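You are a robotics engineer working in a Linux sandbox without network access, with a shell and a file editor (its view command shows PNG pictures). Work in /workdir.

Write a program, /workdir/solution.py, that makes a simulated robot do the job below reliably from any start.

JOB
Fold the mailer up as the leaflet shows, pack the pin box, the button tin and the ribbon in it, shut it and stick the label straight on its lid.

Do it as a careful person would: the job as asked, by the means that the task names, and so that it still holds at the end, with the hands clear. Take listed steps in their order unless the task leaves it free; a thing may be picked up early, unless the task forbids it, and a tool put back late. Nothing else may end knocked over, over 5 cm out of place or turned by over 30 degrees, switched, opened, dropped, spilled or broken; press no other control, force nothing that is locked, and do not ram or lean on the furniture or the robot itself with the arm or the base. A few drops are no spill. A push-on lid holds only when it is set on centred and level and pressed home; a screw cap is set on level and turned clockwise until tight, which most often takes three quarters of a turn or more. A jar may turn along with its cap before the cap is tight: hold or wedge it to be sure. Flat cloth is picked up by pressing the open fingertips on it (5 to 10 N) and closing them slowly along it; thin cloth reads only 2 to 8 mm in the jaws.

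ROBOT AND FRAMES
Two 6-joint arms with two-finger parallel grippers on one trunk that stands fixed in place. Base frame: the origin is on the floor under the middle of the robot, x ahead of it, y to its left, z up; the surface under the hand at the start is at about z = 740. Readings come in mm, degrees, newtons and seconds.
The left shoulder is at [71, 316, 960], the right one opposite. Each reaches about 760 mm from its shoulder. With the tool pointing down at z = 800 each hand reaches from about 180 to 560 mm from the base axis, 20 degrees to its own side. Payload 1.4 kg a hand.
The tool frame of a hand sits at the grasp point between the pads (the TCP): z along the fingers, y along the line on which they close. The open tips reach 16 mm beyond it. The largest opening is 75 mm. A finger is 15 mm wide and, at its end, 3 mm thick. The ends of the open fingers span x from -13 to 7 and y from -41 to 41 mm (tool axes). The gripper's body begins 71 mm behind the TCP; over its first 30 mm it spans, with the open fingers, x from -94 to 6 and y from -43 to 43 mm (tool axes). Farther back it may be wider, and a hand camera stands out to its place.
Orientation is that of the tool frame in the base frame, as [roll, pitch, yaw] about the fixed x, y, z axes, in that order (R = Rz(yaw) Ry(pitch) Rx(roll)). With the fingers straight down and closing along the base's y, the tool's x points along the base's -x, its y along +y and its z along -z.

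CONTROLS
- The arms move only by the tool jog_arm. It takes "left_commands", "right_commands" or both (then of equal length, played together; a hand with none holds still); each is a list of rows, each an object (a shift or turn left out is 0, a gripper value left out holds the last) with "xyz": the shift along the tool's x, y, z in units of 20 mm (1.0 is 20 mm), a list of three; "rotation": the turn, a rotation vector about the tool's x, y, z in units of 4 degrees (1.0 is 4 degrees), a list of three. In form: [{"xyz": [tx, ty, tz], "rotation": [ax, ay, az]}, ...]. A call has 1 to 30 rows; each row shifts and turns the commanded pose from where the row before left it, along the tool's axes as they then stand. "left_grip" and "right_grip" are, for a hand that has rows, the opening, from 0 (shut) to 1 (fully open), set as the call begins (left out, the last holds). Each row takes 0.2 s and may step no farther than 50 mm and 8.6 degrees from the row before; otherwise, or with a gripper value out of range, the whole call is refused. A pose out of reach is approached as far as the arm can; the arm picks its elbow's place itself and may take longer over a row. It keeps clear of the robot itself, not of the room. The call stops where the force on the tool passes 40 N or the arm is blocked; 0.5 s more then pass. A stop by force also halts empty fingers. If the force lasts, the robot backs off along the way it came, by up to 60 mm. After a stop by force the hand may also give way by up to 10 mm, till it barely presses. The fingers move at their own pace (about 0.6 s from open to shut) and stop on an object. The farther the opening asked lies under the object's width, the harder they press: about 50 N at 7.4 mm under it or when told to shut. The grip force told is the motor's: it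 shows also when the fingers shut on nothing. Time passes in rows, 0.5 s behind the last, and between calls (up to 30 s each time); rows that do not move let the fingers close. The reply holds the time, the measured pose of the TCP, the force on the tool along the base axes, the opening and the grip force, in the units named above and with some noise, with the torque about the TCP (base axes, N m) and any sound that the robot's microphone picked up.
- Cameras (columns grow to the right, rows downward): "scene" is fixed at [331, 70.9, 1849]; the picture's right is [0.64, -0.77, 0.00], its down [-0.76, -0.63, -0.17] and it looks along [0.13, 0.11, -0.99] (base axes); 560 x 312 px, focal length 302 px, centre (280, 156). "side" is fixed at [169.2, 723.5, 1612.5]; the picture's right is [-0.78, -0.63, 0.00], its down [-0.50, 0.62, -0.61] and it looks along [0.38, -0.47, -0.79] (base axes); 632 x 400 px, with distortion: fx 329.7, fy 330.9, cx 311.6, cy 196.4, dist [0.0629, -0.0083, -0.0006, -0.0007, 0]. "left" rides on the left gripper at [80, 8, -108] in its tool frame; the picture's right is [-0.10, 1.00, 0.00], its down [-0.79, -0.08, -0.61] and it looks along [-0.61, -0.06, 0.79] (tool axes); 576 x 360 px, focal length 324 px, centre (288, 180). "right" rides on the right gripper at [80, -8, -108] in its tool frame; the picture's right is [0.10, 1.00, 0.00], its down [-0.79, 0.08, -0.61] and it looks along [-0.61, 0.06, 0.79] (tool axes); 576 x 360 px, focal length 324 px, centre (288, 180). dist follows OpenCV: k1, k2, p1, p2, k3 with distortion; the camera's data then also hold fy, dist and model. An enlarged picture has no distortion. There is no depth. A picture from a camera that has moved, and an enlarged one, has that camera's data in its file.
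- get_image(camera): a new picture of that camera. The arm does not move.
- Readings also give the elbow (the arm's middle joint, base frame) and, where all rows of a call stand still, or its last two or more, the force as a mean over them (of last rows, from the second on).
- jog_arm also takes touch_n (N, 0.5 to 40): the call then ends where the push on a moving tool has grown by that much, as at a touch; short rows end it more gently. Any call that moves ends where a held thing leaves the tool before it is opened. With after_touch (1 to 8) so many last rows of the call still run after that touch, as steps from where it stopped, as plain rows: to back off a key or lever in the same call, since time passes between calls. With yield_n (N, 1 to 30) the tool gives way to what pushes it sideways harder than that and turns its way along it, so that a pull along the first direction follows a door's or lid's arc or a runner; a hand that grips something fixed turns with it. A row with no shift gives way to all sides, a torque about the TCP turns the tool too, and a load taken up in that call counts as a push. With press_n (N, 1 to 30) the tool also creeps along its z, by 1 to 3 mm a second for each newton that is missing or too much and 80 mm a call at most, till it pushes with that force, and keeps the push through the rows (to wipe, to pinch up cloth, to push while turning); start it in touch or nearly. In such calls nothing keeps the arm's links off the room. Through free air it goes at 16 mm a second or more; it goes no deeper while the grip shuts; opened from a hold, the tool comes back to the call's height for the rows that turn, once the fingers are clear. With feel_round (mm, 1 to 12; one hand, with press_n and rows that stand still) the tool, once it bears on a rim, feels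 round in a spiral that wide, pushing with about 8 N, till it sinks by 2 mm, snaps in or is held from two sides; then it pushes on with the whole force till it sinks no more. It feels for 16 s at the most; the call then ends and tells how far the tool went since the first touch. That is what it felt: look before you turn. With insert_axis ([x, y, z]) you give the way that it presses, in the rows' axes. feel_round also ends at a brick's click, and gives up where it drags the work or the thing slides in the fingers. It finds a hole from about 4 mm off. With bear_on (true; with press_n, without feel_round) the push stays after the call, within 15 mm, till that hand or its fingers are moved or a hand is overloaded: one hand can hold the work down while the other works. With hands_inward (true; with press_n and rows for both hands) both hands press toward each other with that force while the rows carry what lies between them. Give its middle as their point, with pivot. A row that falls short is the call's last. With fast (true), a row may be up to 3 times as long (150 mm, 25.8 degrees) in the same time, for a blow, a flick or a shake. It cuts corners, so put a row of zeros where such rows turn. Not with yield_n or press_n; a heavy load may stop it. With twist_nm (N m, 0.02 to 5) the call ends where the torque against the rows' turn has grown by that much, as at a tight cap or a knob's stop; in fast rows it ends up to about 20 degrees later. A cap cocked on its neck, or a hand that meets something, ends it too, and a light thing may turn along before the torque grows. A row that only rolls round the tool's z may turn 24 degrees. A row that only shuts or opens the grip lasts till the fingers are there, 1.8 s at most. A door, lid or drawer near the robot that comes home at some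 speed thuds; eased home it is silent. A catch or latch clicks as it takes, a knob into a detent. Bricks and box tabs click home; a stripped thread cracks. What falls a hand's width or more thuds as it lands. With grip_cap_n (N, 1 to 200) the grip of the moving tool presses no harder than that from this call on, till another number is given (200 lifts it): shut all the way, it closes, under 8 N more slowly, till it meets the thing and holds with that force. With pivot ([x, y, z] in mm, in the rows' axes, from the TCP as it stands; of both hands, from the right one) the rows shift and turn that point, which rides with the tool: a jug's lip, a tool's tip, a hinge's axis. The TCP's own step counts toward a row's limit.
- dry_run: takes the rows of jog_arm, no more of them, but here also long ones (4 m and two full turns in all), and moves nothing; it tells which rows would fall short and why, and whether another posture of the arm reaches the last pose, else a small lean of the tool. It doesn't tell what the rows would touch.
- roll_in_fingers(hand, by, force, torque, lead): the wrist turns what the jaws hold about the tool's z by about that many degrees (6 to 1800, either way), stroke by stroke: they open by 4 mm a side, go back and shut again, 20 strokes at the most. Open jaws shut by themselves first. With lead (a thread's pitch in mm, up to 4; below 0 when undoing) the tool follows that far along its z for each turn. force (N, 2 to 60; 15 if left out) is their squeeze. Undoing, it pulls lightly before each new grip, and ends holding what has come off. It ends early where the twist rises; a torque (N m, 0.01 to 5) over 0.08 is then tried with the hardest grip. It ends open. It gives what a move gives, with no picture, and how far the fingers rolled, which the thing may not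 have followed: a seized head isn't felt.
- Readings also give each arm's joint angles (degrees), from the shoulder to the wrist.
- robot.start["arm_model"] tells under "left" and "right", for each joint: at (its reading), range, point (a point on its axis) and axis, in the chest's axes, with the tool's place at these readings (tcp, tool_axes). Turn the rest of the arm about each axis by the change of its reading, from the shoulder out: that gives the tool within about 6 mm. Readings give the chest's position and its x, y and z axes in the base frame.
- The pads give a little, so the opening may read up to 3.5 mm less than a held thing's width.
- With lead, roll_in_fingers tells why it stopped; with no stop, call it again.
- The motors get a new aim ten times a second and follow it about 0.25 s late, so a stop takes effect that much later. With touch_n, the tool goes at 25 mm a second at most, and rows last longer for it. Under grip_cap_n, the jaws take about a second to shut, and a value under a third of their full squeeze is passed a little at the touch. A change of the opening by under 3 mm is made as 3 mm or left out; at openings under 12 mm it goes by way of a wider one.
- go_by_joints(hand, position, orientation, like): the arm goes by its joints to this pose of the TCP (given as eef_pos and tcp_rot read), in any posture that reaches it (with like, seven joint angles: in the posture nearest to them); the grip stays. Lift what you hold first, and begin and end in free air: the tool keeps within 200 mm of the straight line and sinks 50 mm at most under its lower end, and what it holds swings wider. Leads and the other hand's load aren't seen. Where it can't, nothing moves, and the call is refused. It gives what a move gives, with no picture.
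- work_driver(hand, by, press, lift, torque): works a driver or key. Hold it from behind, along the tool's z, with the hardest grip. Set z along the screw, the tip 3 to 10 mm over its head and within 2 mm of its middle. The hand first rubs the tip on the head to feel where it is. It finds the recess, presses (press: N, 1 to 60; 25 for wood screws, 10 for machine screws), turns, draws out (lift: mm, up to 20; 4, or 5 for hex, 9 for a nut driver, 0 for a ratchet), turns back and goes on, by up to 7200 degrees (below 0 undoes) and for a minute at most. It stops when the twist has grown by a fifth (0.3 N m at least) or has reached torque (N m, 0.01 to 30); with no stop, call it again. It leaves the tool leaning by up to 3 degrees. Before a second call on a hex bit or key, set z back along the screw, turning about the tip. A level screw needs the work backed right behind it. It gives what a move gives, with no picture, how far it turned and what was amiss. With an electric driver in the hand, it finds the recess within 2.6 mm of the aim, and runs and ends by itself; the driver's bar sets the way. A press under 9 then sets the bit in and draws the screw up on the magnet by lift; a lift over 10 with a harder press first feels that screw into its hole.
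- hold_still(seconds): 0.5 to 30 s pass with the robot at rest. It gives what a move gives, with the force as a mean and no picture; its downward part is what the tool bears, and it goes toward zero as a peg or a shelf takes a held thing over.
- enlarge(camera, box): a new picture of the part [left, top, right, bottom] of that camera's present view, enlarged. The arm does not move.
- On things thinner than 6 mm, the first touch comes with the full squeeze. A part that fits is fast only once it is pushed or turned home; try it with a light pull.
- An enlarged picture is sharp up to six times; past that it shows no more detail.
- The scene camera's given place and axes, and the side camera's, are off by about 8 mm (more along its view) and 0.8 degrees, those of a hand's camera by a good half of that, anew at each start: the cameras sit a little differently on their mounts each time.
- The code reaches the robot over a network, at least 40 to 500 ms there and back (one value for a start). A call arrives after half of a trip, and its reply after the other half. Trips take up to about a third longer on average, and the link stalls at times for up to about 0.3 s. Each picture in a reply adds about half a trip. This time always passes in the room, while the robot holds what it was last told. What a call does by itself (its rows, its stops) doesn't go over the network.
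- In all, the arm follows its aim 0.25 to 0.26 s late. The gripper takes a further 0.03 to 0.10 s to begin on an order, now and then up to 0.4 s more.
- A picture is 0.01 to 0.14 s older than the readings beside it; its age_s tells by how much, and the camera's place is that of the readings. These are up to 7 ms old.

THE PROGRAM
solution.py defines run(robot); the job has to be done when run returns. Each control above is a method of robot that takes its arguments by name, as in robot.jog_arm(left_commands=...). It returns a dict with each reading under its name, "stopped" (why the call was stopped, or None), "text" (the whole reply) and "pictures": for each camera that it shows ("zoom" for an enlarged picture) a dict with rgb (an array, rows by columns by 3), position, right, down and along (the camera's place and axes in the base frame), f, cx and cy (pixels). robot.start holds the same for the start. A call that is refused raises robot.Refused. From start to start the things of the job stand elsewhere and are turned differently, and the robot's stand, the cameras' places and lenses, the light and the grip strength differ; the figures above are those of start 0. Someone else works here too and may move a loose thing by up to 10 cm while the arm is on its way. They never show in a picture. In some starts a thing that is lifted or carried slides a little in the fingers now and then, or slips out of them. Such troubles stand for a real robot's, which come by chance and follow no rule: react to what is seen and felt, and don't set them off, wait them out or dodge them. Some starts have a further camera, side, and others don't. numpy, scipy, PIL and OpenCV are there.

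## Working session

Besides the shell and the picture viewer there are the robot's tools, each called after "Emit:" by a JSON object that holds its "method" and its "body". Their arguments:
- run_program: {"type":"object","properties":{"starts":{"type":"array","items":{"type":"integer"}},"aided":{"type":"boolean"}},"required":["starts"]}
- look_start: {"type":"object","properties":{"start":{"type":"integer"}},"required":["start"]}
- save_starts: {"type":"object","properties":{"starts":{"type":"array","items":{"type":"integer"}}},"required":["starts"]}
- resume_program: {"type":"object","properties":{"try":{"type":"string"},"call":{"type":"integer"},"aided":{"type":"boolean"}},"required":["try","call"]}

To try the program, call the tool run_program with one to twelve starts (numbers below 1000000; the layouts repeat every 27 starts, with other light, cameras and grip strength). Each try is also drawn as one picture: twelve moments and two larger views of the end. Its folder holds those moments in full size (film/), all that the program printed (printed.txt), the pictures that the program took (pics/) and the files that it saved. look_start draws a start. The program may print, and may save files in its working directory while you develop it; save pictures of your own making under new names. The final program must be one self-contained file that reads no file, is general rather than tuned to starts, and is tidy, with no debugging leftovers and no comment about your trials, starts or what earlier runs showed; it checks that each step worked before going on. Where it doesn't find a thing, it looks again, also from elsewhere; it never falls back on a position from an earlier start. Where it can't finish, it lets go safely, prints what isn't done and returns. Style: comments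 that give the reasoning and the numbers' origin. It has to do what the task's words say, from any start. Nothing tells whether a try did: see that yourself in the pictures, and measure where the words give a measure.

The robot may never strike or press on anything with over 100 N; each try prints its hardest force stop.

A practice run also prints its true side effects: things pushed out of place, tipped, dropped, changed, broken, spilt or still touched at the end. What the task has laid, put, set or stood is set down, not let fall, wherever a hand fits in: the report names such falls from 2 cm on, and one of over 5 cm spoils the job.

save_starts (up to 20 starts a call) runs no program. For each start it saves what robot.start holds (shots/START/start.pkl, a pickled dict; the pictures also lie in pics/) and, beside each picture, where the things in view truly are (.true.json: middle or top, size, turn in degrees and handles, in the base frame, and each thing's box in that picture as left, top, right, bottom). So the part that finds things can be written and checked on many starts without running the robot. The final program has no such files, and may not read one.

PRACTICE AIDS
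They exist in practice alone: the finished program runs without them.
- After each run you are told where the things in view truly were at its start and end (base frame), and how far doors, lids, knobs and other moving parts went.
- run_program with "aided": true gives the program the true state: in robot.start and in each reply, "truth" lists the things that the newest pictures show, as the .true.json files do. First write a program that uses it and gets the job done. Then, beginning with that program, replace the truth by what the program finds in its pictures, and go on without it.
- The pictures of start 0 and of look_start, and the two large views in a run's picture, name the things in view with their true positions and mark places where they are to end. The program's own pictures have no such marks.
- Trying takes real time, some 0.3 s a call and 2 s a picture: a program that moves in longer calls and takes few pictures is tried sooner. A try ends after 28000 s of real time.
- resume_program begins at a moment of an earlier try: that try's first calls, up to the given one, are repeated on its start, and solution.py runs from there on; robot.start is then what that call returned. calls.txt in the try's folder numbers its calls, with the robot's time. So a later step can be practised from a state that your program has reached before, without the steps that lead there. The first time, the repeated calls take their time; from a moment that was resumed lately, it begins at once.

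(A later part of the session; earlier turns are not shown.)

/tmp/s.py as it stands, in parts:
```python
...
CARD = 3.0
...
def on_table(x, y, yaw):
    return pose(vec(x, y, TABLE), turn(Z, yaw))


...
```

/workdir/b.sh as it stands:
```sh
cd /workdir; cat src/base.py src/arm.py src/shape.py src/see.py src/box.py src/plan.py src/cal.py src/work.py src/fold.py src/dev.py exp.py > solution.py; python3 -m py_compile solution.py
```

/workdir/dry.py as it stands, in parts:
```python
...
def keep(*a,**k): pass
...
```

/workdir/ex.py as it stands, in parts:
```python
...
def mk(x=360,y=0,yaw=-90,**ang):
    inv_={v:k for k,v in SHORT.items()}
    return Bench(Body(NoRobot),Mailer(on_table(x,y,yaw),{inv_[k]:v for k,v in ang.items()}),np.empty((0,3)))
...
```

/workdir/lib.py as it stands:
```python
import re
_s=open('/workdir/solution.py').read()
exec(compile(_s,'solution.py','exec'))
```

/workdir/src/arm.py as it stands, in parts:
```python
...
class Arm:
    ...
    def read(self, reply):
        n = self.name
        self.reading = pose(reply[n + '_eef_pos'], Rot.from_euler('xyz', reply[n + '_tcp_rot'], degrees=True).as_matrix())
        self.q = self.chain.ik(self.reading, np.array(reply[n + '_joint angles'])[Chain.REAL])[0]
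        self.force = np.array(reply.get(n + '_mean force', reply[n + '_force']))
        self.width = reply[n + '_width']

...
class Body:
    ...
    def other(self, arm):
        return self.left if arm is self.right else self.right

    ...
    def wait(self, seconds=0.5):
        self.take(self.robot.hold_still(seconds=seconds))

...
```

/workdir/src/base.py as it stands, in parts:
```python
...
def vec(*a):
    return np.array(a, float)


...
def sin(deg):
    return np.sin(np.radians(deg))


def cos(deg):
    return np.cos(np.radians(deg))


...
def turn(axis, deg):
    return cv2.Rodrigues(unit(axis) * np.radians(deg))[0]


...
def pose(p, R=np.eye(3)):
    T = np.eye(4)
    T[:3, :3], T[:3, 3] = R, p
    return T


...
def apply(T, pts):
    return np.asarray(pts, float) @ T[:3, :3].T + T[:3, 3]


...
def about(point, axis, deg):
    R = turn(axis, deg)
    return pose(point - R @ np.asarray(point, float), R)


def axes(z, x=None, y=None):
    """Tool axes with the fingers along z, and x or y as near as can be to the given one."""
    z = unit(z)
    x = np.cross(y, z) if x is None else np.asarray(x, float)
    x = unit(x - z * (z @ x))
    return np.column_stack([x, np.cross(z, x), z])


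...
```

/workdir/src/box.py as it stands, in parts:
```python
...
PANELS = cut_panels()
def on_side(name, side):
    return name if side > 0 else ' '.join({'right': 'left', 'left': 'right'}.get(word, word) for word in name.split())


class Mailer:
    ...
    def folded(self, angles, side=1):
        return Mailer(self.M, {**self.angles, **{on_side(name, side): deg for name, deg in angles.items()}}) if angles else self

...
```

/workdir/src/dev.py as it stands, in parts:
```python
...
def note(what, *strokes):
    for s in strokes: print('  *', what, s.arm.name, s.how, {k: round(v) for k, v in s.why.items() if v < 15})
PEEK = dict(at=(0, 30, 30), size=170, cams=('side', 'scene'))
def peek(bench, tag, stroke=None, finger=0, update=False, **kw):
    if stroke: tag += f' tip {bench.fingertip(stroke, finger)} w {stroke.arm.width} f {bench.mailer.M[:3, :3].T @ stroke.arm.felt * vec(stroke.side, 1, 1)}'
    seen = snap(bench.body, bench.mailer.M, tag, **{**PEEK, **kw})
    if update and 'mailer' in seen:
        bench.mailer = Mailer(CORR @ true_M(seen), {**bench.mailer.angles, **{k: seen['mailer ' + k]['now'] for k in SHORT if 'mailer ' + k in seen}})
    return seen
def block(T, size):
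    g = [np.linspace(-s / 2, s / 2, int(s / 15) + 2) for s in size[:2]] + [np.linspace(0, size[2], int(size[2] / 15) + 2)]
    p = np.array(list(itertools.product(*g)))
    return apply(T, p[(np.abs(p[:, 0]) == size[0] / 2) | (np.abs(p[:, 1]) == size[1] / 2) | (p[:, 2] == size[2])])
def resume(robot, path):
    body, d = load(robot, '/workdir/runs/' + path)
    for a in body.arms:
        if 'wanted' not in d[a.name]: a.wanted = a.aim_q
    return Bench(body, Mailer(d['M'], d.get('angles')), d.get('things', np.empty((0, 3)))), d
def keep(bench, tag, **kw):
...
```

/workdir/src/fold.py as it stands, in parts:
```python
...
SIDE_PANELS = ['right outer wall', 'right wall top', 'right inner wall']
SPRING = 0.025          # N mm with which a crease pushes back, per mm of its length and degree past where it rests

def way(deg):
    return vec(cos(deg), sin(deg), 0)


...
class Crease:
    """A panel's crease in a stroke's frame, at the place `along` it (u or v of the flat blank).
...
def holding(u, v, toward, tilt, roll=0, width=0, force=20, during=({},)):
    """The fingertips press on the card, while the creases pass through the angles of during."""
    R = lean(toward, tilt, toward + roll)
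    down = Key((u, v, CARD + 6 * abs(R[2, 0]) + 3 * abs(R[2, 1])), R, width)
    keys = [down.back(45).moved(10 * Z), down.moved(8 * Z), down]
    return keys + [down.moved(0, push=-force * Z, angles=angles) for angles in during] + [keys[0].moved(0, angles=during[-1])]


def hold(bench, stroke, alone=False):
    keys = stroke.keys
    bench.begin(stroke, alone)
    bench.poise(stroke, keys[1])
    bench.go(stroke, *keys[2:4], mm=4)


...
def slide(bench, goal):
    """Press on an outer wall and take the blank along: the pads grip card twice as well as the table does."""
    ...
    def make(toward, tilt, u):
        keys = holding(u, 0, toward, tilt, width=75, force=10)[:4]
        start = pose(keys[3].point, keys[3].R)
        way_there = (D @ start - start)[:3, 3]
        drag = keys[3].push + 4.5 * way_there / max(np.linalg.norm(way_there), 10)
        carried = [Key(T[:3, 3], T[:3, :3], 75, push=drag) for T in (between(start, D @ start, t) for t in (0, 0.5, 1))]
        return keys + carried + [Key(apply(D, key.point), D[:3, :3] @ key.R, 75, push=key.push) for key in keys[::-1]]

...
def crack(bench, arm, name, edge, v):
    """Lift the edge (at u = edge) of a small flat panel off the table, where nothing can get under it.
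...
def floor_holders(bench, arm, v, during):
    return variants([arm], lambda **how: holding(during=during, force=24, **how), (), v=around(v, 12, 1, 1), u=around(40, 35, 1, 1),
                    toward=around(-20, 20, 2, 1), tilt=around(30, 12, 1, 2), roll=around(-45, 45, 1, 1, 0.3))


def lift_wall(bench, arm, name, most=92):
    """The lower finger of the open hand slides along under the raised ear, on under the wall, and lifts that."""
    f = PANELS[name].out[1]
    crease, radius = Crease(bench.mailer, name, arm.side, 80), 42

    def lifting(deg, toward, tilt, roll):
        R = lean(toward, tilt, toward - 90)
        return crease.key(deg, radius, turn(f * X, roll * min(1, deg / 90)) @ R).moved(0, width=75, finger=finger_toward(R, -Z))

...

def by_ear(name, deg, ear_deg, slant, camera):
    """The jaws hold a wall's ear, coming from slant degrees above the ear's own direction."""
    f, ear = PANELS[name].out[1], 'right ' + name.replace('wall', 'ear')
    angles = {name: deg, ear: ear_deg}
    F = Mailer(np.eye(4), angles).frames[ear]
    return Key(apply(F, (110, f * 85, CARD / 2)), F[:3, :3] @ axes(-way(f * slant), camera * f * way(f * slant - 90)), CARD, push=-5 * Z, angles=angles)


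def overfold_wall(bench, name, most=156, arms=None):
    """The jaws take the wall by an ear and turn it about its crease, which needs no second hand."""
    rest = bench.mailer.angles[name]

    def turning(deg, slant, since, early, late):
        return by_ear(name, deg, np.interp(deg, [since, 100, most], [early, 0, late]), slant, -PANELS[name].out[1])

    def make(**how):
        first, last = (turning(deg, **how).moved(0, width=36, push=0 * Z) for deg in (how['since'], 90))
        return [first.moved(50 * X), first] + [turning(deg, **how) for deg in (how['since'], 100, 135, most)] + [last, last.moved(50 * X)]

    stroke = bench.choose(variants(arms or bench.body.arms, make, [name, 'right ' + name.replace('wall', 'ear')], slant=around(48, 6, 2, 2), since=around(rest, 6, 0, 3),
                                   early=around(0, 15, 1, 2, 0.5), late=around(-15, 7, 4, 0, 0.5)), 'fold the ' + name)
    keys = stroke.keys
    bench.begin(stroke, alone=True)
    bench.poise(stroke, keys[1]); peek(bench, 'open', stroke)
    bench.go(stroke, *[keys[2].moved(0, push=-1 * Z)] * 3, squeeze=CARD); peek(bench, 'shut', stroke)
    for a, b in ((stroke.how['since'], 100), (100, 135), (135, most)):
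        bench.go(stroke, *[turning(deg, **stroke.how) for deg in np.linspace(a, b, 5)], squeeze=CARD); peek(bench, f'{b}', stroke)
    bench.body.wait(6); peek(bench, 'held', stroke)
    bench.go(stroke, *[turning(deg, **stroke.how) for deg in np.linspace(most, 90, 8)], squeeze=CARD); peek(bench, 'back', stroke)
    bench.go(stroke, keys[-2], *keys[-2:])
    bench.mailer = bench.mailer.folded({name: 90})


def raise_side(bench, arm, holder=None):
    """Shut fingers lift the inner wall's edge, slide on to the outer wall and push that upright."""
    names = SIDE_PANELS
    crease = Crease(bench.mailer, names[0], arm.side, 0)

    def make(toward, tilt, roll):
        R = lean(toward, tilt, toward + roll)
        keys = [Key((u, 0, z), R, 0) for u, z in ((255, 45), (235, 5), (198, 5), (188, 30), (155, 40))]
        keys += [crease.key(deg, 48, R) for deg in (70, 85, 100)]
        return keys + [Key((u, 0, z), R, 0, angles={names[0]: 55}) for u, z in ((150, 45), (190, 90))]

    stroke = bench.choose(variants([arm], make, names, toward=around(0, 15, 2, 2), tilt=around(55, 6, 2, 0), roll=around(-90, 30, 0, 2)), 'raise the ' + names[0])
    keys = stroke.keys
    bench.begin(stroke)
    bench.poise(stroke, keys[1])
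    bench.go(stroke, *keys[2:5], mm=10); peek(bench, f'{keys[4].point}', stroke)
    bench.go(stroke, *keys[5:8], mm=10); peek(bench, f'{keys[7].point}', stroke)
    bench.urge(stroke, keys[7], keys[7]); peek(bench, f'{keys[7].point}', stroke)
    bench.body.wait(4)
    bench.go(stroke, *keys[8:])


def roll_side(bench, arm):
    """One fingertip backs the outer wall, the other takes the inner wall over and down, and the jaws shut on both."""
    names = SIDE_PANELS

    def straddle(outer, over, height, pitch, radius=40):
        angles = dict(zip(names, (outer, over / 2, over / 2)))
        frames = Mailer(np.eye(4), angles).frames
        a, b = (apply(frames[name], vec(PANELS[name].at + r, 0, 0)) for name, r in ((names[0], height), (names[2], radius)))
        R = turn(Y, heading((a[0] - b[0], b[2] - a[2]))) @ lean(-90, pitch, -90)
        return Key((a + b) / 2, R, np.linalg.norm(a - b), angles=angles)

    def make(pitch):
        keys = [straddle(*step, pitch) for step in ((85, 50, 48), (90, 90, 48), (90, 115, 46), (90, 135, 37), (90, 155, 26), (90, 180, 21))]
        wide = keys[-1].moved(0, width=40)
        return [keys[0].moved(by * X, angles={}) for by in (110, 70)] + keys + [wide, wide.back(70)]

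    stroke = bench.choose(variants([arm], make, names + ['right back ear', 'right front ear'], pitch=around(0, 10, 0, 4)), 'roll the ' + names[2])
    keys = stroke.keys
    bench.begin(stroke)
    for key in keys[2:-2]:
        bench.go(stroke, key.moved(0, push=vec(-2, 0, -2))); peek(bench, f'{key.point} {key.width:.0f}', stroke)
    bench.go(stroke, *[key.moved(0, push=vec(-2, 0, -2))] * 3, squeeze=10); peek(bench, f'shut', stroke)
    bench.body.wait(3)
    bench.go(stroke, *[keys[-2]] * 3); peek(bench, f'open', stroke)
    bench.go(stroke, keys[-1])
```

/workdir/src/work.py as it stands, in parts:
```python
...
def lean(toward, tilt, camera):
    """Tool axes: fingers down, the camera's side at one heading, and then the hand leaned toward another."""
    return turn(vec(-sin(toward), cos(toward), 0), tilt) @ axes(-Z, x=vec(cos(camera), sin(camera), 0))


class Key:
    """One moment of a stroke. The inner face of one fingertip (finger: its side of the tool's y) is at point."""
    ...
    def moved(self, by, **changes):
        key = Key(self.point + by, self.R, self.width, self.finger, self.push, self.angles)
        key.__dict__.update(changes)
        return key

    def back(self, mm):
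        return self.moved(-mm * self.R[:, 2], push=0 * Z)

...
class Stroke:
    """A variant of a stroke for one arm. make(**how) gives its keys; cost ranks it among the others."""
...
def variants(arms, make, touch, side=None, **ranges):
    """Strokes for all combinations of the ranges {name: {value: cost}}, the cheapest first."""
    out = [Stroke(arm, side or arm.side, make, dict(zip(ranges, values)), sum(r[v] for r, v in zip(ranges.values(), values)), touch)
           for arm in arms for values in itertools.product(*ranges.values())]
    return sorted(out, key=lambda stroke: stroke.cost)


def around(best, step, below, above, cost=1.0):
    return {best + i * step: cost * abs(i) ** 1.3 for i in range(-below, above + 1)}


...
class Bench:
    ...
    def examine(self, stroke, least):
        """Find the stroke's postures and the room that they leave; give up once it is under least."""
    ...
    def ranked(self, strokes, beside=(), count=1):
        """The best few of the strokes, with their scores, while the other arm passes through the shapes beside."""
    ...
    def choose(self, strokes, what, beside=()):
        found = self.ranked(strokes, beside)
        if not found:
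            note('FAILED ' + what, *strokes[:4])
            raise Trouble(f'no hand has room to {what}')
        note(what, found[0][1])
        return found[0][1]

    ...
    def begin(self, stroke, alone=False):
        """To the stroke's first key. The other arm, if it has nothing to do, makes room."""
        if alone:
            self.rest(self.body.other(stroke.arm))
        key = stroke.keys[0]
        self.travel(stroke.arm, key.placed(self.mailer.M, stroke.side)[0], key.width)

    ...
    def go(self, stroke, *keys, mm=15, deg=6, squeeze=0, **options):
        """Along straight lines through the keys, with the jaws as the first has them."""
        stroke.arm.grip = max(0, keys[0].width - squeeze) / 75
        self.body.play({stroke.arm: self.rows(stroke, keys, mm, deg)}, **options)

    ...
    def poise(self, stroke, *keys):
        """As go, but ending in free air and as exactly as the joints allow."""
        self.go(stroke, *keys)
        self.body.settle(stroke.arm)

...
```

```bash
cd /workdir; python3 - <<'E'
s=open('src/fold.py').read()
a=s.index('def lift_wall'); b=s.index('def raise_side')
open('src/old_lift.py','w').write(s[a:b])
s=s[:a]+'''def by_ear(name, deg, ear_deg, slant, camera):
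    """The jaws hold a wall's ear, coming from slant degrees above the ear's own direction."""
    f, ear = PANELS[name].out[1], 'right ' + name.replace('wall', 'ear')
    angles = {name: deg, ear: ear_deg}
    F = about(PANELS[name].hinge, PANELS[name].axis, deg) @ about(PANELS[ear].hinge, PANELS[ear].axis, ear_deg)
    return Key(apply(F, (110, f * 85, CARD / 2)), F[:3, :3] @ axes(-way(f * slant), camera * f * way(f * slant - 90)), CARD, push=-5 * Z, angles=angles)


def stays(deg):
    """What stays of a fold that was held for some seconds."""
    return 0.63 * (deg - 10)


def wall_stroke(bench, name, arm, slant, camera):
    """How far one grip can take a wall. The ear's crease is a free joint on the way: bend it as the arm needs."""
    touch = [name, 'right ' + name.replace('wall', 'ear')]
    rest, ear_rest = (bench.mailer.angles[on_side(part, arm.side)] for part in touch)

    def opened(deg, ear_deg, ear_lies):
        key = by_ear(name, deg, ear_deg, slant, camera).moved(0, width=44, push=0 * Z)
        key.point[2] = max(key.point[2], 4 + 22 * abs(key.R[2, 1]))
        return [key.moved(42 * turn(PANELS[name].axis, deg) @ vec(cos(ear_lies), 0, sin(ear_lies))), key]

    def fits(*keys):
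        return bench.examine(Stroke(arm, arm.side, lambda: keys, {}, 0, touch), 3) >= 3

    for cost, deg, ear_deg in sorted((late / 5 + abs(bent) / 15, rest + late, ear_rest + bent) for late in (0, 6, 12) for bent in (0, 12, -12, 24, -24)):
        if fits(by_ear(name, deg, ear_deg, slant, camera), *opened(deg, ear_deg, ear_rest)):
            break
    else:
        return None
    path = [(deg, ear_deg)]
    for deg in np.linspace(deg, FARTHEST, int((FARTHEST - deg) / 9) + 2)[1:]:
        # From upright on, bending the ear back keeps the hand off the table.
        wish = np.interp(deg, [95, FARTHEST], [ear_rest, -20])
        steps = sorted(path[-1][1] + vec(0, 7, -7, 14, -14), key=lambda ear_deg: abs(ear_deg - wish))
        ear_deg = next((e for e in steps if -40 < e < 65 and fits(by_ear(name, deg, e, slant, camera))), None)
        if ear_deg is None:
            break
        path.append((deg, ear_deg))
    home = [step for step in path if step[0] > stays(path[-1][0]) - 3][::-1]
    keys = opened(*path[0], ear_rest) + [by_ear(name, *step, slant, camera) for step in path + home] + opened(*home[-1], home[-1][1])[::-1]
    stroke = Stroke(arm, arm.side, lambda: keys, {}, cost + (FARTHEST - path[-1][0]) / 4, touch)
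    stroke.info = slant, camera, np.array(path).T.round()
    return stroke if stays(path[-1][0]) > min(rest + 6, 80) else None


def turn_wall(bench, name):
    """The jaws take the wall by an ear and turn it about its crease, which needs no second hand."""
    raised = [arm for arm in bench.body.arms if bench.mailer.angles[name] + bench.mailer.angles[f'{arm.name} {name.replace("wall", "ear")}'] > 8]
    strokes = [wall_stroke(bench, name, arm, slant, camera) for arm in raised for slant in range(0, 66, 8) for camera in (1, -1)]
    stroke = bench.choose(sorted(filter(None, strokes), key=lambda stroke: stroke.cost), 'fold the ' + name)
    keys = stroke.keys
    top = int(np.argmax([key.angles[name] for key in keys]))
    bench.begin(stroke, alone=True)
    bench.poise(stroke, keys[1])
    bench.go(stroke, *[keys[2].moved(0, push=-1 * Z)] * 3, squeeze=CARD); peek(bench, 'shut', stroke)
    bench.go(stroke, *keys[2:top + 1], squeeze=CARD)
    bench.body.wait(7); peek(bench, 'held', stroke)
    bench.go(stroke, *keys[top:-2], squeeze=CARD)
    bench.go(stroke, keys[-2], *keys[-2:])
    bench.mailer = bench.mailer.folded({**keys[-1].angles, name: stays(keys[top].angles[name])}, stroke.side)


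'''+s[b:]
s=s.replace("SPRING = ","FARTHEST = 147         # degrees; beyond this a long wall's crease turns stiff\nSPRING = ")
open('src/fold.py','w').write(s)
s=open('src/dev.py').read()
s=s.replace("s.arm.name, s.how,","s.arm.name, str(getattr(s, 'info', {k: round(float(v)) for k, v in s.how.items()})).replace('\\n', '').replace('.', '').replace('  ', ''),")
open('src/dev.py','w').write(s)
E
cat > t.py <<'E'
from ex import *
import time
for name,short,ear in (('back wall','B','rbe'),('front wall','F','rfe')):
  for x,y,yaw in ((330,0,-90),(360,0,-90),(400,0,-90),(440,0,-90),(360,0,-75),(330,-90,-90),(400,100,-90)):
    a={short:0,ear:15}; out=[]; t0=time.time()
    for i in range(5):
        b=mk(x=x,y=y,yaw=yaw,**a)
        arms=[r for r in b.body.arms if i or r.side>0]
        ss=sorted(filter(None,[wall_stroke(b,name,arm,sl,c) for arm in arms for sl in range(0,66,8) for c in (1,-1)]),key=lambda s:s.cost)
        r=b.ranked(ss)
        if not r: out.append('FAIL'); break
        s=r[0][1]; p=s.info[2]; out.append(f'{s.arm.name[0]} {s.info[0]}/{s.info[1]} {p[0,0]:.0f}->{p[0,-1]:.0f} e {p[1,0]:.0f},{p[1].max():.0f},{p[1,-1]:.0f}')
        a[short]=stays(p[0,-1]); k=s.arm.name[0]+ear[1:]; a[k]=max(a.get(k,0),stays(p[1].max()))
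        if p[0,-1]>140: break
    print(short,x,y,yaw,' | '.join(out),round(time.time()-t0,1))
E
sh b.sh; python3 t.py
```

```text
B 330 0 -90 r 24/1 6->85 e 39,39,39 | r 56/-1 47->147 e 6,6,-22 3.4
B 360 0 -90 r 24/1 6->85 e 39,39,32 | l 56/-1 47->147 e 12,12,-23 3.3
B 400 0 -90 r 8/1 0->61 e 27,41,41 | r 24/1 32->85 e 32,32,32 | l 48/-1 47->147 e 12,12,-23 5.7
B 440 0 -90 r 8/1 6->68 e 39,53,53 | r 24/1 37->79 e 39,39,32 | l 48/-1 55->147 e 12,12,-23 5.9
B 360 0 -75 r 8/1 6->68 e 39,53,53 | l 56/-1 49->147 e 0,0,-21 3.4
B 330 -90 -90 r 16/1 0->69 e 39,39,32 | r 56/-1 43->147 e 18,18,-17 3.4
B 400 100 -90 r 8/1 0->69 e 27,55,55 | l 40/-1 43->147 e 24,24,-18 3.5
F 330 0 -90 FAIL 1.2
F 360 0 -90 r 0/-1 6->41 e 39,53,53 | r 16/-1 26->60 e 39,46,46 | r 48/-1 44->147 e 51,51,-12 5.5
F 400 0 -90 r 16/-1 6->59 e 27,48,48 | l 32/1 43->147 e 12,12,-23 3.6
F 440 0 -90 r 40/-1 12->130 e 27,27,-8 | l 32/1 76->147 e 0,0,-21 3.0
F 360 0 -75 r 24/-1 0->69 e 27,41,41 | r 48/-1 37->147 e 20,20,-22 3.4
F 330 -90 -90 FAIL 1.2
F 400 100 -90 r 16/-1 12->63 e 27,55,55 | r 40/1 33->147 e 40,40,-23 3.0
```

```bash
cd /workdir && cat > exp.py <<'E'
def run(robot):
    bench, d = resume(robot, '038_start2/a.pkl'); L, R = arms = bench.body.arms
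    PEEK.update(at=(0, 40, 40), size=130, cams=('side', 'scene'))
    for i in range(4):
        turn_wall(bench, 'back wall'); peek(bench, 'turned', update=True)
        if bench.mailer.angles['back wall'] > 78: break
    keep(bench, 'b')
    PEEK.update(at=(0, -30, 30))
    slide(bench, on_table(400, 0, -90)); peek(bench, 'slid', update=True)
    crack(bench, R, 'right front ear', 134.6, -75); peek(bench, 'cracked', update=True)
    keep(bench, 'c')
    for i in range(4):
        turn_wall(bench, 'front wall'); peek(bench, 'turned', update=True)
        if bench.mailer.angles['front wall'] > 78: break
    keep(bench, 'd')
E
sh b.sh && python3 dry.py
```

```text
  * fold the back wall right (16, 1, array([[12, 20, 29, 37, 46, 54, 63, 71], [38, 31, 24, 17, 17, 24, 24, 38]])) {'things': 5, 'table': 4, 'card': 8}
  * fold the back wall left (48, -1, array([[ 38,47,55,64,72,80,89,97, 105, 114, 122, 130, 139, 147], [ 12, 5,-2,-2,-2,-2,-2,-2,-2,-9,-9, -16, -16, -23]])) {'reach': 7, 'aim': 8, 'table': 6}
  * slide the blank right {'toward': 180, 'tilt': -15, 'u': 124} {'card': -2}
  * lift the right front ear right {'camera': -90, 'deg': 40, 'tilt': 6} {'reach': 13, 'aim': 12, 'table': 14}
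  * fold the front wall right (16, -1, array([[12, 20, 29, 37, 46, 54, 63], [29, 29, 29, 36, 36, 43, 50]])) {'things': 13, 'aim': 11, 'table': 4, 'card': 4}
  * fold the front wall right (48, -1, array([[ 39,48,57,66,75,84,93, 102, 111, 120, 129, 138, 147], [ 36,36,36,36,36,36,36,29,15, 1,-6,-6, -13]])) {'reach': 5, 'things': 14, 'aim': 6, 'table': 4, 'card': 5}
dry ok 9.5 s
```

```bash
cd /workdir && sed -i 's/holding(u, 0, toward, tilt, width=75, force=10)/holding(u, -8, toward, tilt, width=56, force=10)/; s/T\[:3, :3\], 75, push=drag/T[:3, :3], 56, push=drag/; s/@ key.R, 75, push=key.push/@ key.R, 56, push=key.push/' src/fold.py && sh b.sh && python3 dry.py | cut -c1-150
```

```text
  * fold the back wall right (16, 1, array([[12, 20, 29, 37, 46, 54, 63, 71], [38, 31, 24, 17, 17, 24, 24, 38]])) {'table': 4, 'things': 5, 'card': 8}
  * fold the back wall left (48, -1, array([[ 38,47,55,64,72,80,89,97, 105, 114, 122, 130, 139, 147], [ 12, 5,-2,-2,-2,-2,-2,-2,-2,-9,-9, -16, -16, -2
  * slide the blank right {'toward': 180, 'tilt': -15, 'u': 124} {'card': -2}
  * lift the right front ear right {'camera': -90, 'deg': 40, 'tilt': 6} {'table': 14, 'aim': 12, 'reach': 13}
  * fold the front wall right (16, -1, array([[12, 20, 29, 37, 46, 54, 63], [29, 29, 29, 36, 36, 43, 50]])) {'table': 4, 'things': 13, 'card': 4, 'aim
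  * fold the front wall right (48, -1, array([[ 39,48,57,66,75,84,93, 102, 111, 120, 129, 138, 147], [ 36,36,36,36,36,36,36,29,15, 1,-6,-6, -13]])) {'
dry ok 9.8 s
```

Emit:
{"method": "resume_program", "body": {"try": "038_start2", "call": 91, "aided": true}}

```text
start 2: the program ran to its end; ended at 408 s after 124 calls; force stops 0; side effects: none; picture: runs/047_start2/film.png
truly, at the start (base frame, mm): mailer middle [342.0, -5.0, 741.0], turned -86.0 degrees; pin box middle [394.0, 351.0, 756.0], turned 142.0 degrees; mailer inside top [346.0, -5.0, 743.0], turned -86.0 degrees; button tin middle [448.0, 407.0, 756.0], turned 124.0 degrees; ribbon middle [339.0, 294.0, 756.0], turned 156.0 degrees; label middle [576.0, -270.0, 815.0], turned -113.0 degrees; mailer front wall middle [263.0, -11.0, 741.0], turned to 0.0 degrees (shut 90.0, open 0.0); mailer right front ear middle [273.0, -122.0, 741.0], turned to -0.0 degrees (shut 90.0, open 0.0); mailer right outer wall middle [351.0, -129.0, 741.0], turned to -0.0 degrees (shut 90.0, open 0.0); mailer left front ear middle [256.0, 100.0, 741.0], turned to -0.0 degrees (shut 90.0, open 0.0); mailer back wall middle [422.0, 1.0, 741.0], turned to -0.0 degrees (shut 90.0, open 0.0); mailer right wall top middle [354.0, -162.0, 741.0], turned to -0.0 degrees (shut 90.0, open 0.0); mailer left outer wall middle [333.0, 119.0, 741.0], turned to -0.0 degrees (shut 90.0, open 0.0); mailer right back ear middle [428.0, -110.0, 741.0], turned to 0.0 degrees (shut 90.0, open 0.0); mailer right inner wall middle [356.0, -195.0, 741.0], turned to -0.0 degrees (shut 90.0, open 0.0); mailer left wall top middle [330.0, 153.0, 741.0], turned to -0.0 degrees (shut 90.0, open 0.0)
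truly, at the end (base frame, mm): mailer middle [398.0, 8.0, 741.0], turned -92.0 degrees; pin box middle [393.0, 354.0, 756.0], turned 141.0 degrees; mailer inside top [402.0, 8.0, 743.0], turned -92.0 degrees; button tin middle [448.0, 409.0, 756.0], turned 123.0 degrees; ribbon middle [338.0, 309.0, 756.0], turned 153.0 degrees; label middle [576.0, -270.0, 815.0], turned -113.0 degrees; mailer left front ear middle [349.0, 121.0, 770.0], turned to 1.4 degrees (shut 90.0, open 0.0); mailer left wall top middle [404.0, 165.0, 742.0], turned to -0.0 degrees (shut 90.0, open 0.0); mailer left inner wall middle [405.0, 198.0, 743.0], turned to 0.1 degrees (shut 90.0, open 0.0); mailer left outer wall middle [402.0, 132.0, 742.0], turned to 0.7 degrees (shut 90.0, open 0.0); mailer left back ear middle [460.0, 117.0, 769.0], turned to -6.5 degrees (shut 90.0, open 0.0); mailer left lid wing middle [477.0, 109.0, 847.0], turned to 0.0 degrees (shut 90.0, open 0.0); mailer front wall middle [344.0, 10.0, 771.0], turned to 79.9 degrees (shut 90.0, open 0.0); parts board middle [393.0, 355.0, 744.0], turned 135.0 degrees; mailer back wall middle [454.0, 6.0, 771.0], turned to 76.2 degrees (shut 90.0, open 0.0); mailer lid middle [473.0, 5.0, 847.0], turned to -0.0 degrees (shut 90.0, open 0.0)
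truly, parts that move: mailer front wall turns from 90 (shut) to 0 (open) degrees: 0 at the start, 0 to 135.5 on the way, 79.9 at the end; mailer right front ear turns from 90 (shut) to 0 (open) degrees: -0 at the start, -0 to 51.2 on the way, 27.5 at the end; mailer right outer wall turns from 90 (shut) to 0 (open) degrees: -0 at the start, -0 to 1.3 on the way, -0 at the end; mailer left front ear turns from 90 (shut) to 0 (open) degrees: -0 at the start, -11.2 to 23.7 on the way, 1.4 at the end; mailer back wall turns from 90 (shut) to 0 (open) degrees: -0 at the start, -0 to 143.5 on the way, 76.2 at the end; mailer right wall top turns from 90 (shut) to 0 (open) degrees: -0 at the start, -0.2 to 1.2 on the way, -0.1 at the end; mailer left outer wall turns from 90 (shut) to 0 (open) degrees: -0 at the start, -0 to 3.2 on the way, 0.7 at the end; mailer right back ear turns from 90 (shut) to 0 (open) degrees: 0 at the start, -20.2 to 45.2 on the way, 1.6 at the end
ngs': 5, 'table': 4}
[100] shut tip [102.4  78.8  24.5] w 2.0 f [ 0.8 -0.1 -1.8]: B=5 rbe=38 | M -5.1 -14.0 6.1 
[104] held tip [103.5  41.3  43.1] w 2.0 f [ -4.5   4.3 -10.1]: B=63 rbe=45 | M -1.9 -22.0 9.9 
[108] turned: B=31 rbe=21 | M -5.1 -19.0 9.5 
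  * fold the back wall right (24, 1, array([[31, 40, 49, 58, 67, 76, 85], [33, 26, 26, 26, 26, 26, 33]])) {'card': 1, 'table': 4}
[118] shut tip [106.5  76.4  29.8] w 2.0 f [ 0.  -0.5 -1.3]: B=31 rbe=33 | M -1.3 -1.6 0.0 
[122] held tip [105.6  42.6  42.6] w 2.0 f [-1.2  1.4 -6.8]: B=84 rfe=1 rbe=32 RO=1 | M -1.9 -0.1 -0.9 tilt 1 
[126] turned: B=43 rfe=1 rbe=24 RO=1 | M -2.9 0.1 -0.9 
  * fold the back wall right (48, -1, array([[ 55,64,72,80,89,97, 105, 114, 122, 130, 139, 147], [ 12,12,12,12,12,12,12, 5,-2,-9, -16, -23]])) {'table': 9}
[135] shut tip [109.5  66.1  33. ] w 2.0 f [ 0.2 -0.1 -0.6]: F=1 B=55 LID=1 rfe=1 rbe=14 RO=1 | M -0.0 -1.0 1.8 tilt 1 
[139] held tip [106.4  21.   29.1] w 2.0 f [-0.4  1.  -5.9]: F=2 B=144 LID=1 rfe=1 rbe=-20 RO=1 RT=1 | M -4.8 -5.4 0.6 tilt 1 
[143] turned: F=1 B=84 LID=1 rfe=1 rbe=3 RO=1 RT=1 | M -8.5 20.0 -8.9 
SAVED b call 145
  * slide the blank right {'toward': 180, 'tilt': -15, 'u': 124} {'card': -4, 'reach': 13, 'aim': 13}
[156] slid: F=1 B=81 LID=0 rfe=1 rbe=3 RT=1 | M -4.8 -23.4 4.1 
  * lift the right front ear right {'camera': -90, 'deg': 40, 'tilt': 0} {'reach': 9, 'table': 14}
[170] tipped tip [ 83.5 -74.    4.9] w 44.2 f [ -0.3  -0.1 -20.2]: B=80 LID=0 rfe=42 lfe=1 rbe=3 RT=1 | M -4.3 1.4 -0.7 
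[173] cracked: B=80 LID=0 rfe=19 rbe=3 RT=1 | M -4.3 1.4 -0.8 
SAVED c call 175
  * fold the front wall right (16, -1, array([[12, 20, 29, 37, 46, 54, 63], [43, 29, 29, 36, 36, 43, 50]])) {'card': 6, 'table': 4, 'aim': 5}
[185] shut tip [105.  -82.5  22.2] w 2.0 f [-0.3 -0.2 -1.6]: F=6 B=78 rfe=43 lfe=1 rbe=3 RT=1 | M 3.3 6.7 -6.2 
[189] held tip [103.9 -47.   37.7] w 2.3 f [-0.4 -1.4 -4.6]: F=52 B=78 rfe=51 rbe=2 | M -0.4 13.0 -3.5 
[193] turned: F=28 B=78 rfe=28 rbe=2 | M 0.9 15.1 -6.5 
  * fold the front wall left (40, -1, array([[ 34,43,51,60,69,77,86,95, 104, 112, 121, 130, 138], [ 24,17,10,10,10, 3, 3, 3,-4,-4, -11, -11, -11]])) {'card': 5, 'table': 3, 'aim': 6}
[205] shut tip [108.3 -71.9  29.4] w 2.0 f [ 0.2 -0.6 -1.2]: F=32 B=76 rfe=28 lfe=24 lbe=-6 | M 3.2 3.1 0.1 
[209] held tip [106.6 -18.6  28.7] w 2.0 f [ 1.5 -0.6 -4.2]: F=136 B=76 lfe=-10 lbe=-6 LO=1 | M 4.6 11.0 1.6 tilt 1 
[213] turned: F=80 B=76 lfe=1 lbe=-6 LO=1 | M 4.0 7.3 1.2 
SAVED d call 215
```

```bash
cd /workdir; python3 - <<'E'
s=open('src/fold.py').read()
b=s.index('def raise_side')
s=s[:b]+'''def ear_stroke(bench, arm, name, most):
    """Shut fingers sweep an ear in. They keep low and push along the wall, which the least outward force would unfold."""
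    f = PANELS[PANELS[name].parent].out[1]
    crease = Crease(bench.mailer, name, arm.side, f * 63)

    def make(toward, tilt):
        R = lean(toward, tilt, toward - 90)
        behind = crease.key(crease.rest - 35, 38, R)
        sweep = [crease.key(deg, 35, R, lean_on=-np.interp(deg, [90, 125], [0, 0.7])) for deg in np.linspace(crease.rest, most, 7)]
        home = [crease.key(deg, radius, R).moved(0, push=0 * Z, angles={name: max(deg, 85)}) for deg, radius in ((most - 20, 36), (90, 37), (60, 43))]
        return [behind.moved(40 * X + 20 * Z), behind] + sweep + home + [home[-1].back(50)]

    return bench.choose(variants([arm], make, [name], toward=around(-20 if f > 0 else -5, 8, 2, 1), tilt=around(56, 6, 2, 0)), 'fold the ' + name)


def fold_ear(bench, arm, name, most=140):
    stroke = ear_stroke(bench, arm, name, most)
    keys = stroke.keys
    bench.begin(stroke)
    bench.poise(stroke, keys[1])
    bench.go(stroke, *keys[2:9], mm=10); peek(bench, f'{keys[8].point}', stroke)
    bench.body.wait(6); peek(bench, f'{keys[8].push}', stroke)
    bench.go(stroke, *keys[9:], mm=10)


'''+s[b:]
s=s.replace("def straddle(outer, over, height, pitch, radius=40):","def straddle(outer, over, height, pitch, v, radius=40):").replace("return Key((a + b) / 2, R,","return Key((a + b) / 2 + v * Y, R,")
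s=s.replace("    def make(pitch):","    def make(pitch, v):").replace("straddle(*step, pitch)","straddle(*step, pitch, v)").replace("pitch=around(0, 10, 0, 4))","pitch=around(20, 6, 2, 3), v=around(0, 10, 2, 0))")
s=s.replace('''    return variants([arm], lambda **how: holding(during=during, force=24, **how), (), v=around(v, 12, 1, 1), u=around(40, 35, 1, 1),
                    toward=around(-20, 20, 2, 1), tilt=around(30, 12, 1, 2), roll=around(-45, 45, 1, 1, 0.3))''','''    return variants([arm], lambda **how: holding(during=during, force=16, **how), (), v=around(v, 12, 1, 1), u=around(60, 20, 1, 1),
                    toward=around(-10, 15, 2, 1), tilt=around(34, 8, 2, 1), roll=around(0, 30, 2, 0, 0.3))''')
open('src/fold.py','w').write(s)
s=open('src/dev.py').read()
s=s.replace("d.get('things', np.empty((0, 3)))","THINGS2")
s+="THINGS2 = np.vstack([block(on_table(576,-270,-113)@pose(43*Y),(120,118,75)), block(on_table(394,351,136),(100,230,24))])\n"
open('src/dev.py','w').write(s)
E
cat > exp.py <<'E'
def run(robot):
    bench, d = resume(robot, '047_start2/d.pkl'); L, R = arms = bench.body.arms
    PEEK.update(at=(70, 0, 30), size=90, cams=('side', 'scene'))
    holder = bench.choose(floor_holders(bench, L, 0, [{}]), 'hold')
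    hold(bench, holder, True)
    for ear in ('right front ear', 'right back ear'):
        fold_ear(bench, R, ear); peek(bench, ear, update=True)
    keep(bench, 'e')
    crack(bench, R, 'right inner wall', 220.2, -25)
    peek(bench, 'cracked', update=True)
    raise_side(bench, R)
    peek(bench, 'raised', update=True)
    keep(bench, 'f')
    roll_side(bench, R)
    peek(bench, 'rolled', update=True)
    keep(bench, 'g')
E
sed -i 's/    bench.begin(stroke, alone=True)\n    bench.poise(stroke, near)/XX/' src/fold.py; python3 - <<'E'
s=open('/workdir/src/fold.py').read()
s=s.replace("    bench.begin(stroke, alone=True)\n    bench.poise(stroke, near)","    bench.begin(stroke)\n    bench.poise(stroke, near)")
open('/workdir/src/fold.py','w').write(s)
s=open('/workdir/src/work.py').read()
s=s.replace("        if alone:\n            self.rest(self.body.other(stroke.arm))","        other = self.body.other(stroke.arm)\n        if not other.push.any():\n            self.rest(other)")
open('/workdir/src/work.py','w').write(s)
E
sh b.sh && python3 dry.py
```

```text
  * hold left {'v': 0, 'u': 60, 'toward': -10, 'tilt': 34, 'roll': 0} {}
  * fold the right front ear right {'toward': -13, 'tilt': 56} {'card': 11}
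  * fold the right back ear right {'toward': -28, 'tilt': 56} {'things': 13, 'card': 6}
  * lift the right inner wall right {'camera': -90, 'deg': 48, 'tilt': 6} {'reach': 8, 'table': 13, 'card': -1}
  * raise the right outer wall right {'toward': -15, 'tilt': 55, 'roll': -90} {}
  * roll the right inner wall right {'pitch': 20, 'v': 0} {'card': 8}
dry ok 1.2 sTIGHT before tipped tip [157.8 -25.    7.2] w 54.0 f [0. 0. 0.] {'arm': 0}
TIGHT before cracked {'arm': -7}
```

```bash
cd /workdir && cat > exp.py <<'E'
def run(robot):
    bench, d = resume(robot, '047_start2/d.pkl'); L, R = arms = bench.body.arms
    PEEK.update(at=(70, 0, 30), size=90, cams=('side', 'scene'))
    crack(bench, R, 'right inner wall', 220.2, -28)
    peek(bench, 'cracked', update=True)
    holder = bench.choose(floor_holders(bench, L, 0, [{}]), 'hold')
    hold(bench, holder, True)
    for ear in ('right front ear', 'right back ear'):
        fold_ear(bench, R, ear); peek(bench, ear, update=True)
    keep(bench, 'e')
    raise_side(bench, R)
    peek(bench, 'raised', update=True)
    keep(bench, 'f')
    roll_side(bench, R)
    peek(bench, 'rolled', update=True)
    keep(bench, 'g')
E
sh b.sh && python3 dry.py >/dev/null
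```

```text
(no output)
```

Emit:
{"method": "resume_program", "body": {"try": "047_start2", "call": 215, "aided": true}}

```text
start 2: the program ran to its end; ended at 587 s after 112 calls; force stops 0; side effects: mailer is still touched; picture: runs/048_start2/film.png
truly, at the start (base frame, mm): mailer middle [342.0, -5.0, 741.0], turned -86.0 degrees; pin box middle [394.0, 351.0, 756.0], turned 142.0 degrees; mailer inside top [346.0, -5.0, 743.0], turned -86.0 degrees; button tin middle [448.0, 407.0, 756.0], turned 124.0 degrees; ribbon middle [339.0, 294.0, 756.0], turned 156.0 degrees; label middle [576.0, -270.0, 815.0], turned -113.0 degrees; mailer front wall middle [263.0, -11.0, 741.0], turned to 0.0 degrees (shut 90.0, open 0.0); mailer right front ear middle [273.0, -122.0, 741.0], turned to -0.0 degrees (shut 90.0, open 0.0); mailer right outer wall middle [351.0, -129.0, 741.0], turned to -0.0 degrees (shut 90.0, open 0.0); mailer left front ear middle [256.0, 100.0, 741.0], turned to -0.0 degrees (shut 90.0, open 0.0); mailer back wall middle [422.0, 1.0, 741.0], turned to -0.0 degrees (shut 90.0, open 0.0); mailer right wall top middle [354.0, -162.0, 741.0], turned to -0.0 degrees (shut 90.0, open 0.0); mailer left outer wall middle [333.0, 119.0, 741.0], turned to -0.0 degrees (shut 90.0, open 0.0); mailer right back ear middle [428.0, -110.0, 741.0], turned to 0.0 degrees (shut 90.0, open 0.0); mailer right inner wall middle [356.0, -195.0, 741.0], turned to -0.0 degrees (shut 90.0, open 0.0); mailer left wall top middle [330.0, 153.0, 741.0], turned to -0.0 degrees (shut 90.0, open 0.0)
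truly, at the end (base frame, mm): mailer middle [398.0, 7.0, 741.0], turned -92.0 degrees; pin box middle [393.0, 354.0, 756.0], turned 141.0 degrees; mailer inside top [402.0, 7.0, 743.0], turned -92.0 degrees; button tin middle [448.0, 409.0, 756.0], turned 123.0 degrees; ribbon middle [345.0, 332.0, 756.0], turned 161.0 degrees; label middle [576.0, -270.0, 815.0], turned -113.0 degrees; mailer right inner wall middle [394.0, -92.0, 809.0], turned to 71.2 degrees (shut 90.0, open 0.0); mailer left outer wall middle [403.0, 131.0, 742.0], turned to 0.5 degrees (shut 90.0, open 0.0); mailer right front ear middle [355.0, -83.0, 776.0], turned to 85.5 degrees (shut 90.0, open 0.0); mailer right wall top middle [393.0, -120.0, 796.0], turned to 32.3 degrees (shut 90.0, open 0.0); mailer left front ear middle [343.0, 121.0, 769.0], turned to 1.3 degrees (shut 90.0, open 0.0); mailer left back ear middle [464.0, 116.0, 767.0], turned to -6.4 degrees (shut 90.0, open 0.0); mailer right outer wall middle [394.0, -103.0, 767.0], turned to 56.2 degrees (shut 90.0, open 0.0); mailer left wall top middle [404.0, 165.0, 742.0], turned to -0.0 degrees (shut 90.0, open 0.0); mailer front wall middle [338.0, 10.0, 770.0], turned to 68.1 degrees (shut 90.0, open 0.0); mailer back wall middle [459.0, 5.0, 770.0], turned to 67.7 degrees (shut 90.0, open 0.0)
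truly, parts that move: mailer front wall turns from 90 (shut) to 0 (open) degrees: 0 at the start, 0 to 135.5 on the way, 68.1 at the end; mailer right front ear turns from 90 (shut) to 0 (open) degrees: -0 at the start, -0 to 151.6 on the way, 85.5 at the end; mailer right outer wall turns from 90 (shut) to 0 (open) degrees: -0 at the start, -0.1 to 97.6 on the way, 56.2 at the end; mailer left front ear turns from 90 (shut) to 0 (open) degrees: -0 at the start, -11.2 to 23.7 on the way, 1.3 at the end; mailer back wall turns from 90 (shut) to 0 (open) degrees: -0 at the start, -0 to 143.5 on the way, 67.7 at the end; mailer right wall top turns from 90 (shut) to 0 (open) degrees: -0 at the start, -0.2 to 58.5 on the way, 32.3 at the end; mailer left outer wall turns from 90 (shut) to 0 (open) degrees: -0 at the start, -0 to 3.2 on the way, 0.5 at the end; mailer right back ear turns from 90 (shut) to 0 (open) degrees: 0 at the start, -20.2 to 143.7 on the way, 88.9 at the end
fe=152 lfe=1 rbe=2 lbe=-6 LO=1 RT=1 | M 0.1 -0.1 0.0 
[257] right front ear: F=72 B=74 rfe=90 lfe=1 lbe=-6 LO=1 RT=1 RI=24 | M 0.1 -0.1 0.0 
  * fold the right back ear right {'toward': -36, 'tilt': 50} {'card': 7}
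[267] [65.9 28.  21.9] tip [55.6 23.8 27.7] w 0.0 f [0.1 0.4 0.2]: F=72 B=73 rfe=90 lfe=1 rbe=144 lbe=-6 LO=1 | M 0.2 0.1 -0.2 
[270] [-3.5  0.9 -0.3] tip [55.7 23.7 27.3] w 0.0 f [0.3 0.3 0.5]: F=72 B=73 rfe=90 lfe=1 rbe=144 lbe=-6 LO=1 | M 0.2 0.1 -0.2 
[273] right back ear: F=72 rfe=90 lfe=1 rbe=85 lbe=-6 LO=1 RT=1 RI=24 | M 0.2 0.2 -0.1 
SAVED e call 275
  * raise the right outer wall right {'toward': -15, 'tilt': 55, 'roll': -90} {'card': 4}
[284] [155.   0.  40.] tip [160.9   1.1  31.2] w 0.0 f [-1.6 -0.9  0.1]: F=72 rfe=90 lfe=1 rbe=85 lbe=-6 RO=26 LO=1 RT=4 RI=27 | M 0.1 -0.1 -0.0 
[287] [89.1  0.  49.5] tip [93.7  0.6 45.8] w 0.0 f [-4.4 -0.5 -1. ]: F=72 rfe=106 lfe=1 rbe=107 lbe=-6 RO=95 LO=1 RI=25 | M -0.4 0.2 0.2 
[290] [89.1  0.  49.5] tip [93.2 -2.9 42.2] w 0.0 f [-5.4 -0.6 -0.8]: F=72 rfe=111 lfe=1 rbe=112 lbe=-6 RO=96 LO=0 RI=25 | M -0.4 0.2 0.2 
[294] raised: F=70 B=70 lfe=1 lbe=-6 RO=54 LO=0 RI=25 | M -0.2 0.1 0.1 
SAVED f call 296
  * roll the right inner wall right {'pitch': 20, 'v': 0} {}
[300] [84.   0.  73.6] 57 tip [85.7 -7.3 63.5] w 57.1 f [-1.9  0.1 -1.9]: F=70 rfe=105 lfe=1 rbe=105 lbe=-6 RO=95 LO=0 RT=7 RI=36 | M -0.1 0.1 0.1 
[303] [71.6  0.  59.2] 50 tip [67.8 -3.3 58.4] w 50.2 f [-0.8  0.1 -1.5]: F=69 rfe=113 lfe=1 rbe=113 lbe=-6 RO=97 LO=0 RT=24 RI=62 | M -0.1 0.1 0.1 
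[306] [72.7  0.  49.1] 44 tip [67.5 -2.3 48.9] w 44.2 f [-0.9  0.2 -1.2]: F=69 rfe=114 lfe=1 rbe=113 lbe=-6 RO=97 LO=0 RT=25 RI=86 | M -0.1 0.1 0.1 
[309] [76.1  0.  38.2] 37 tip [70.2 -1.8 44.8] w 38.0 f [-1.7  1.5 -5.4]: F=69 rfe=114 lfe=1 rbe=113 lbe=-6 RO=98 LO=0 RT=22 RI=101 | M -0.1 0.0 0.1 
[312] [81.5  0.  27.9] 27 tip [80.2 -0.3 32.1] w 26.7 f [-2.2  0.6 -3.9]: F=68 rfe=95 lfe=1 rbe=95 lbe=-6 RO=92 LO=0 RT=22 RI=129 | M -0.1 0.1 0.1 
[315] [89.8  0.  22.5] 10 tip [89.3 -1.6 20.8] w 10.9 f [-1.7  0.1 -1.4]: F=68 rfe=90 lfe=1 rbe=90 lbe=-6 RO=90 LO=0 RT=56 RI=122 | M -0.0 0.1 0.1 
[318] shut tip [90.5 -1.7 20.5] w 8.2 f [-1.9  0.  -1.4]: F=68 rfe=90 lfe=1 rbe=90 lbe=-6 RO=90 LO=0 RT=58 RI=122 | M -0.0 0.1 0.1 
[322] open tip [89.4  0.7 20.9] w 40.3 f [ 0.4 -0.2  1. ]: F=68 rfe=89 lfe=1 rbe=89 lbe=-6 RO=89 LO=0 RT=47 RI=111 | M -0.1 0.3 0.0 
[325] rolled: F=68 B=68 rfe=86 lfe=1 lbe=-6 RO=56 LO=0 RT=32 RI=71 | M -0.1 0.1 -0.1 
SAVED g call 327
```

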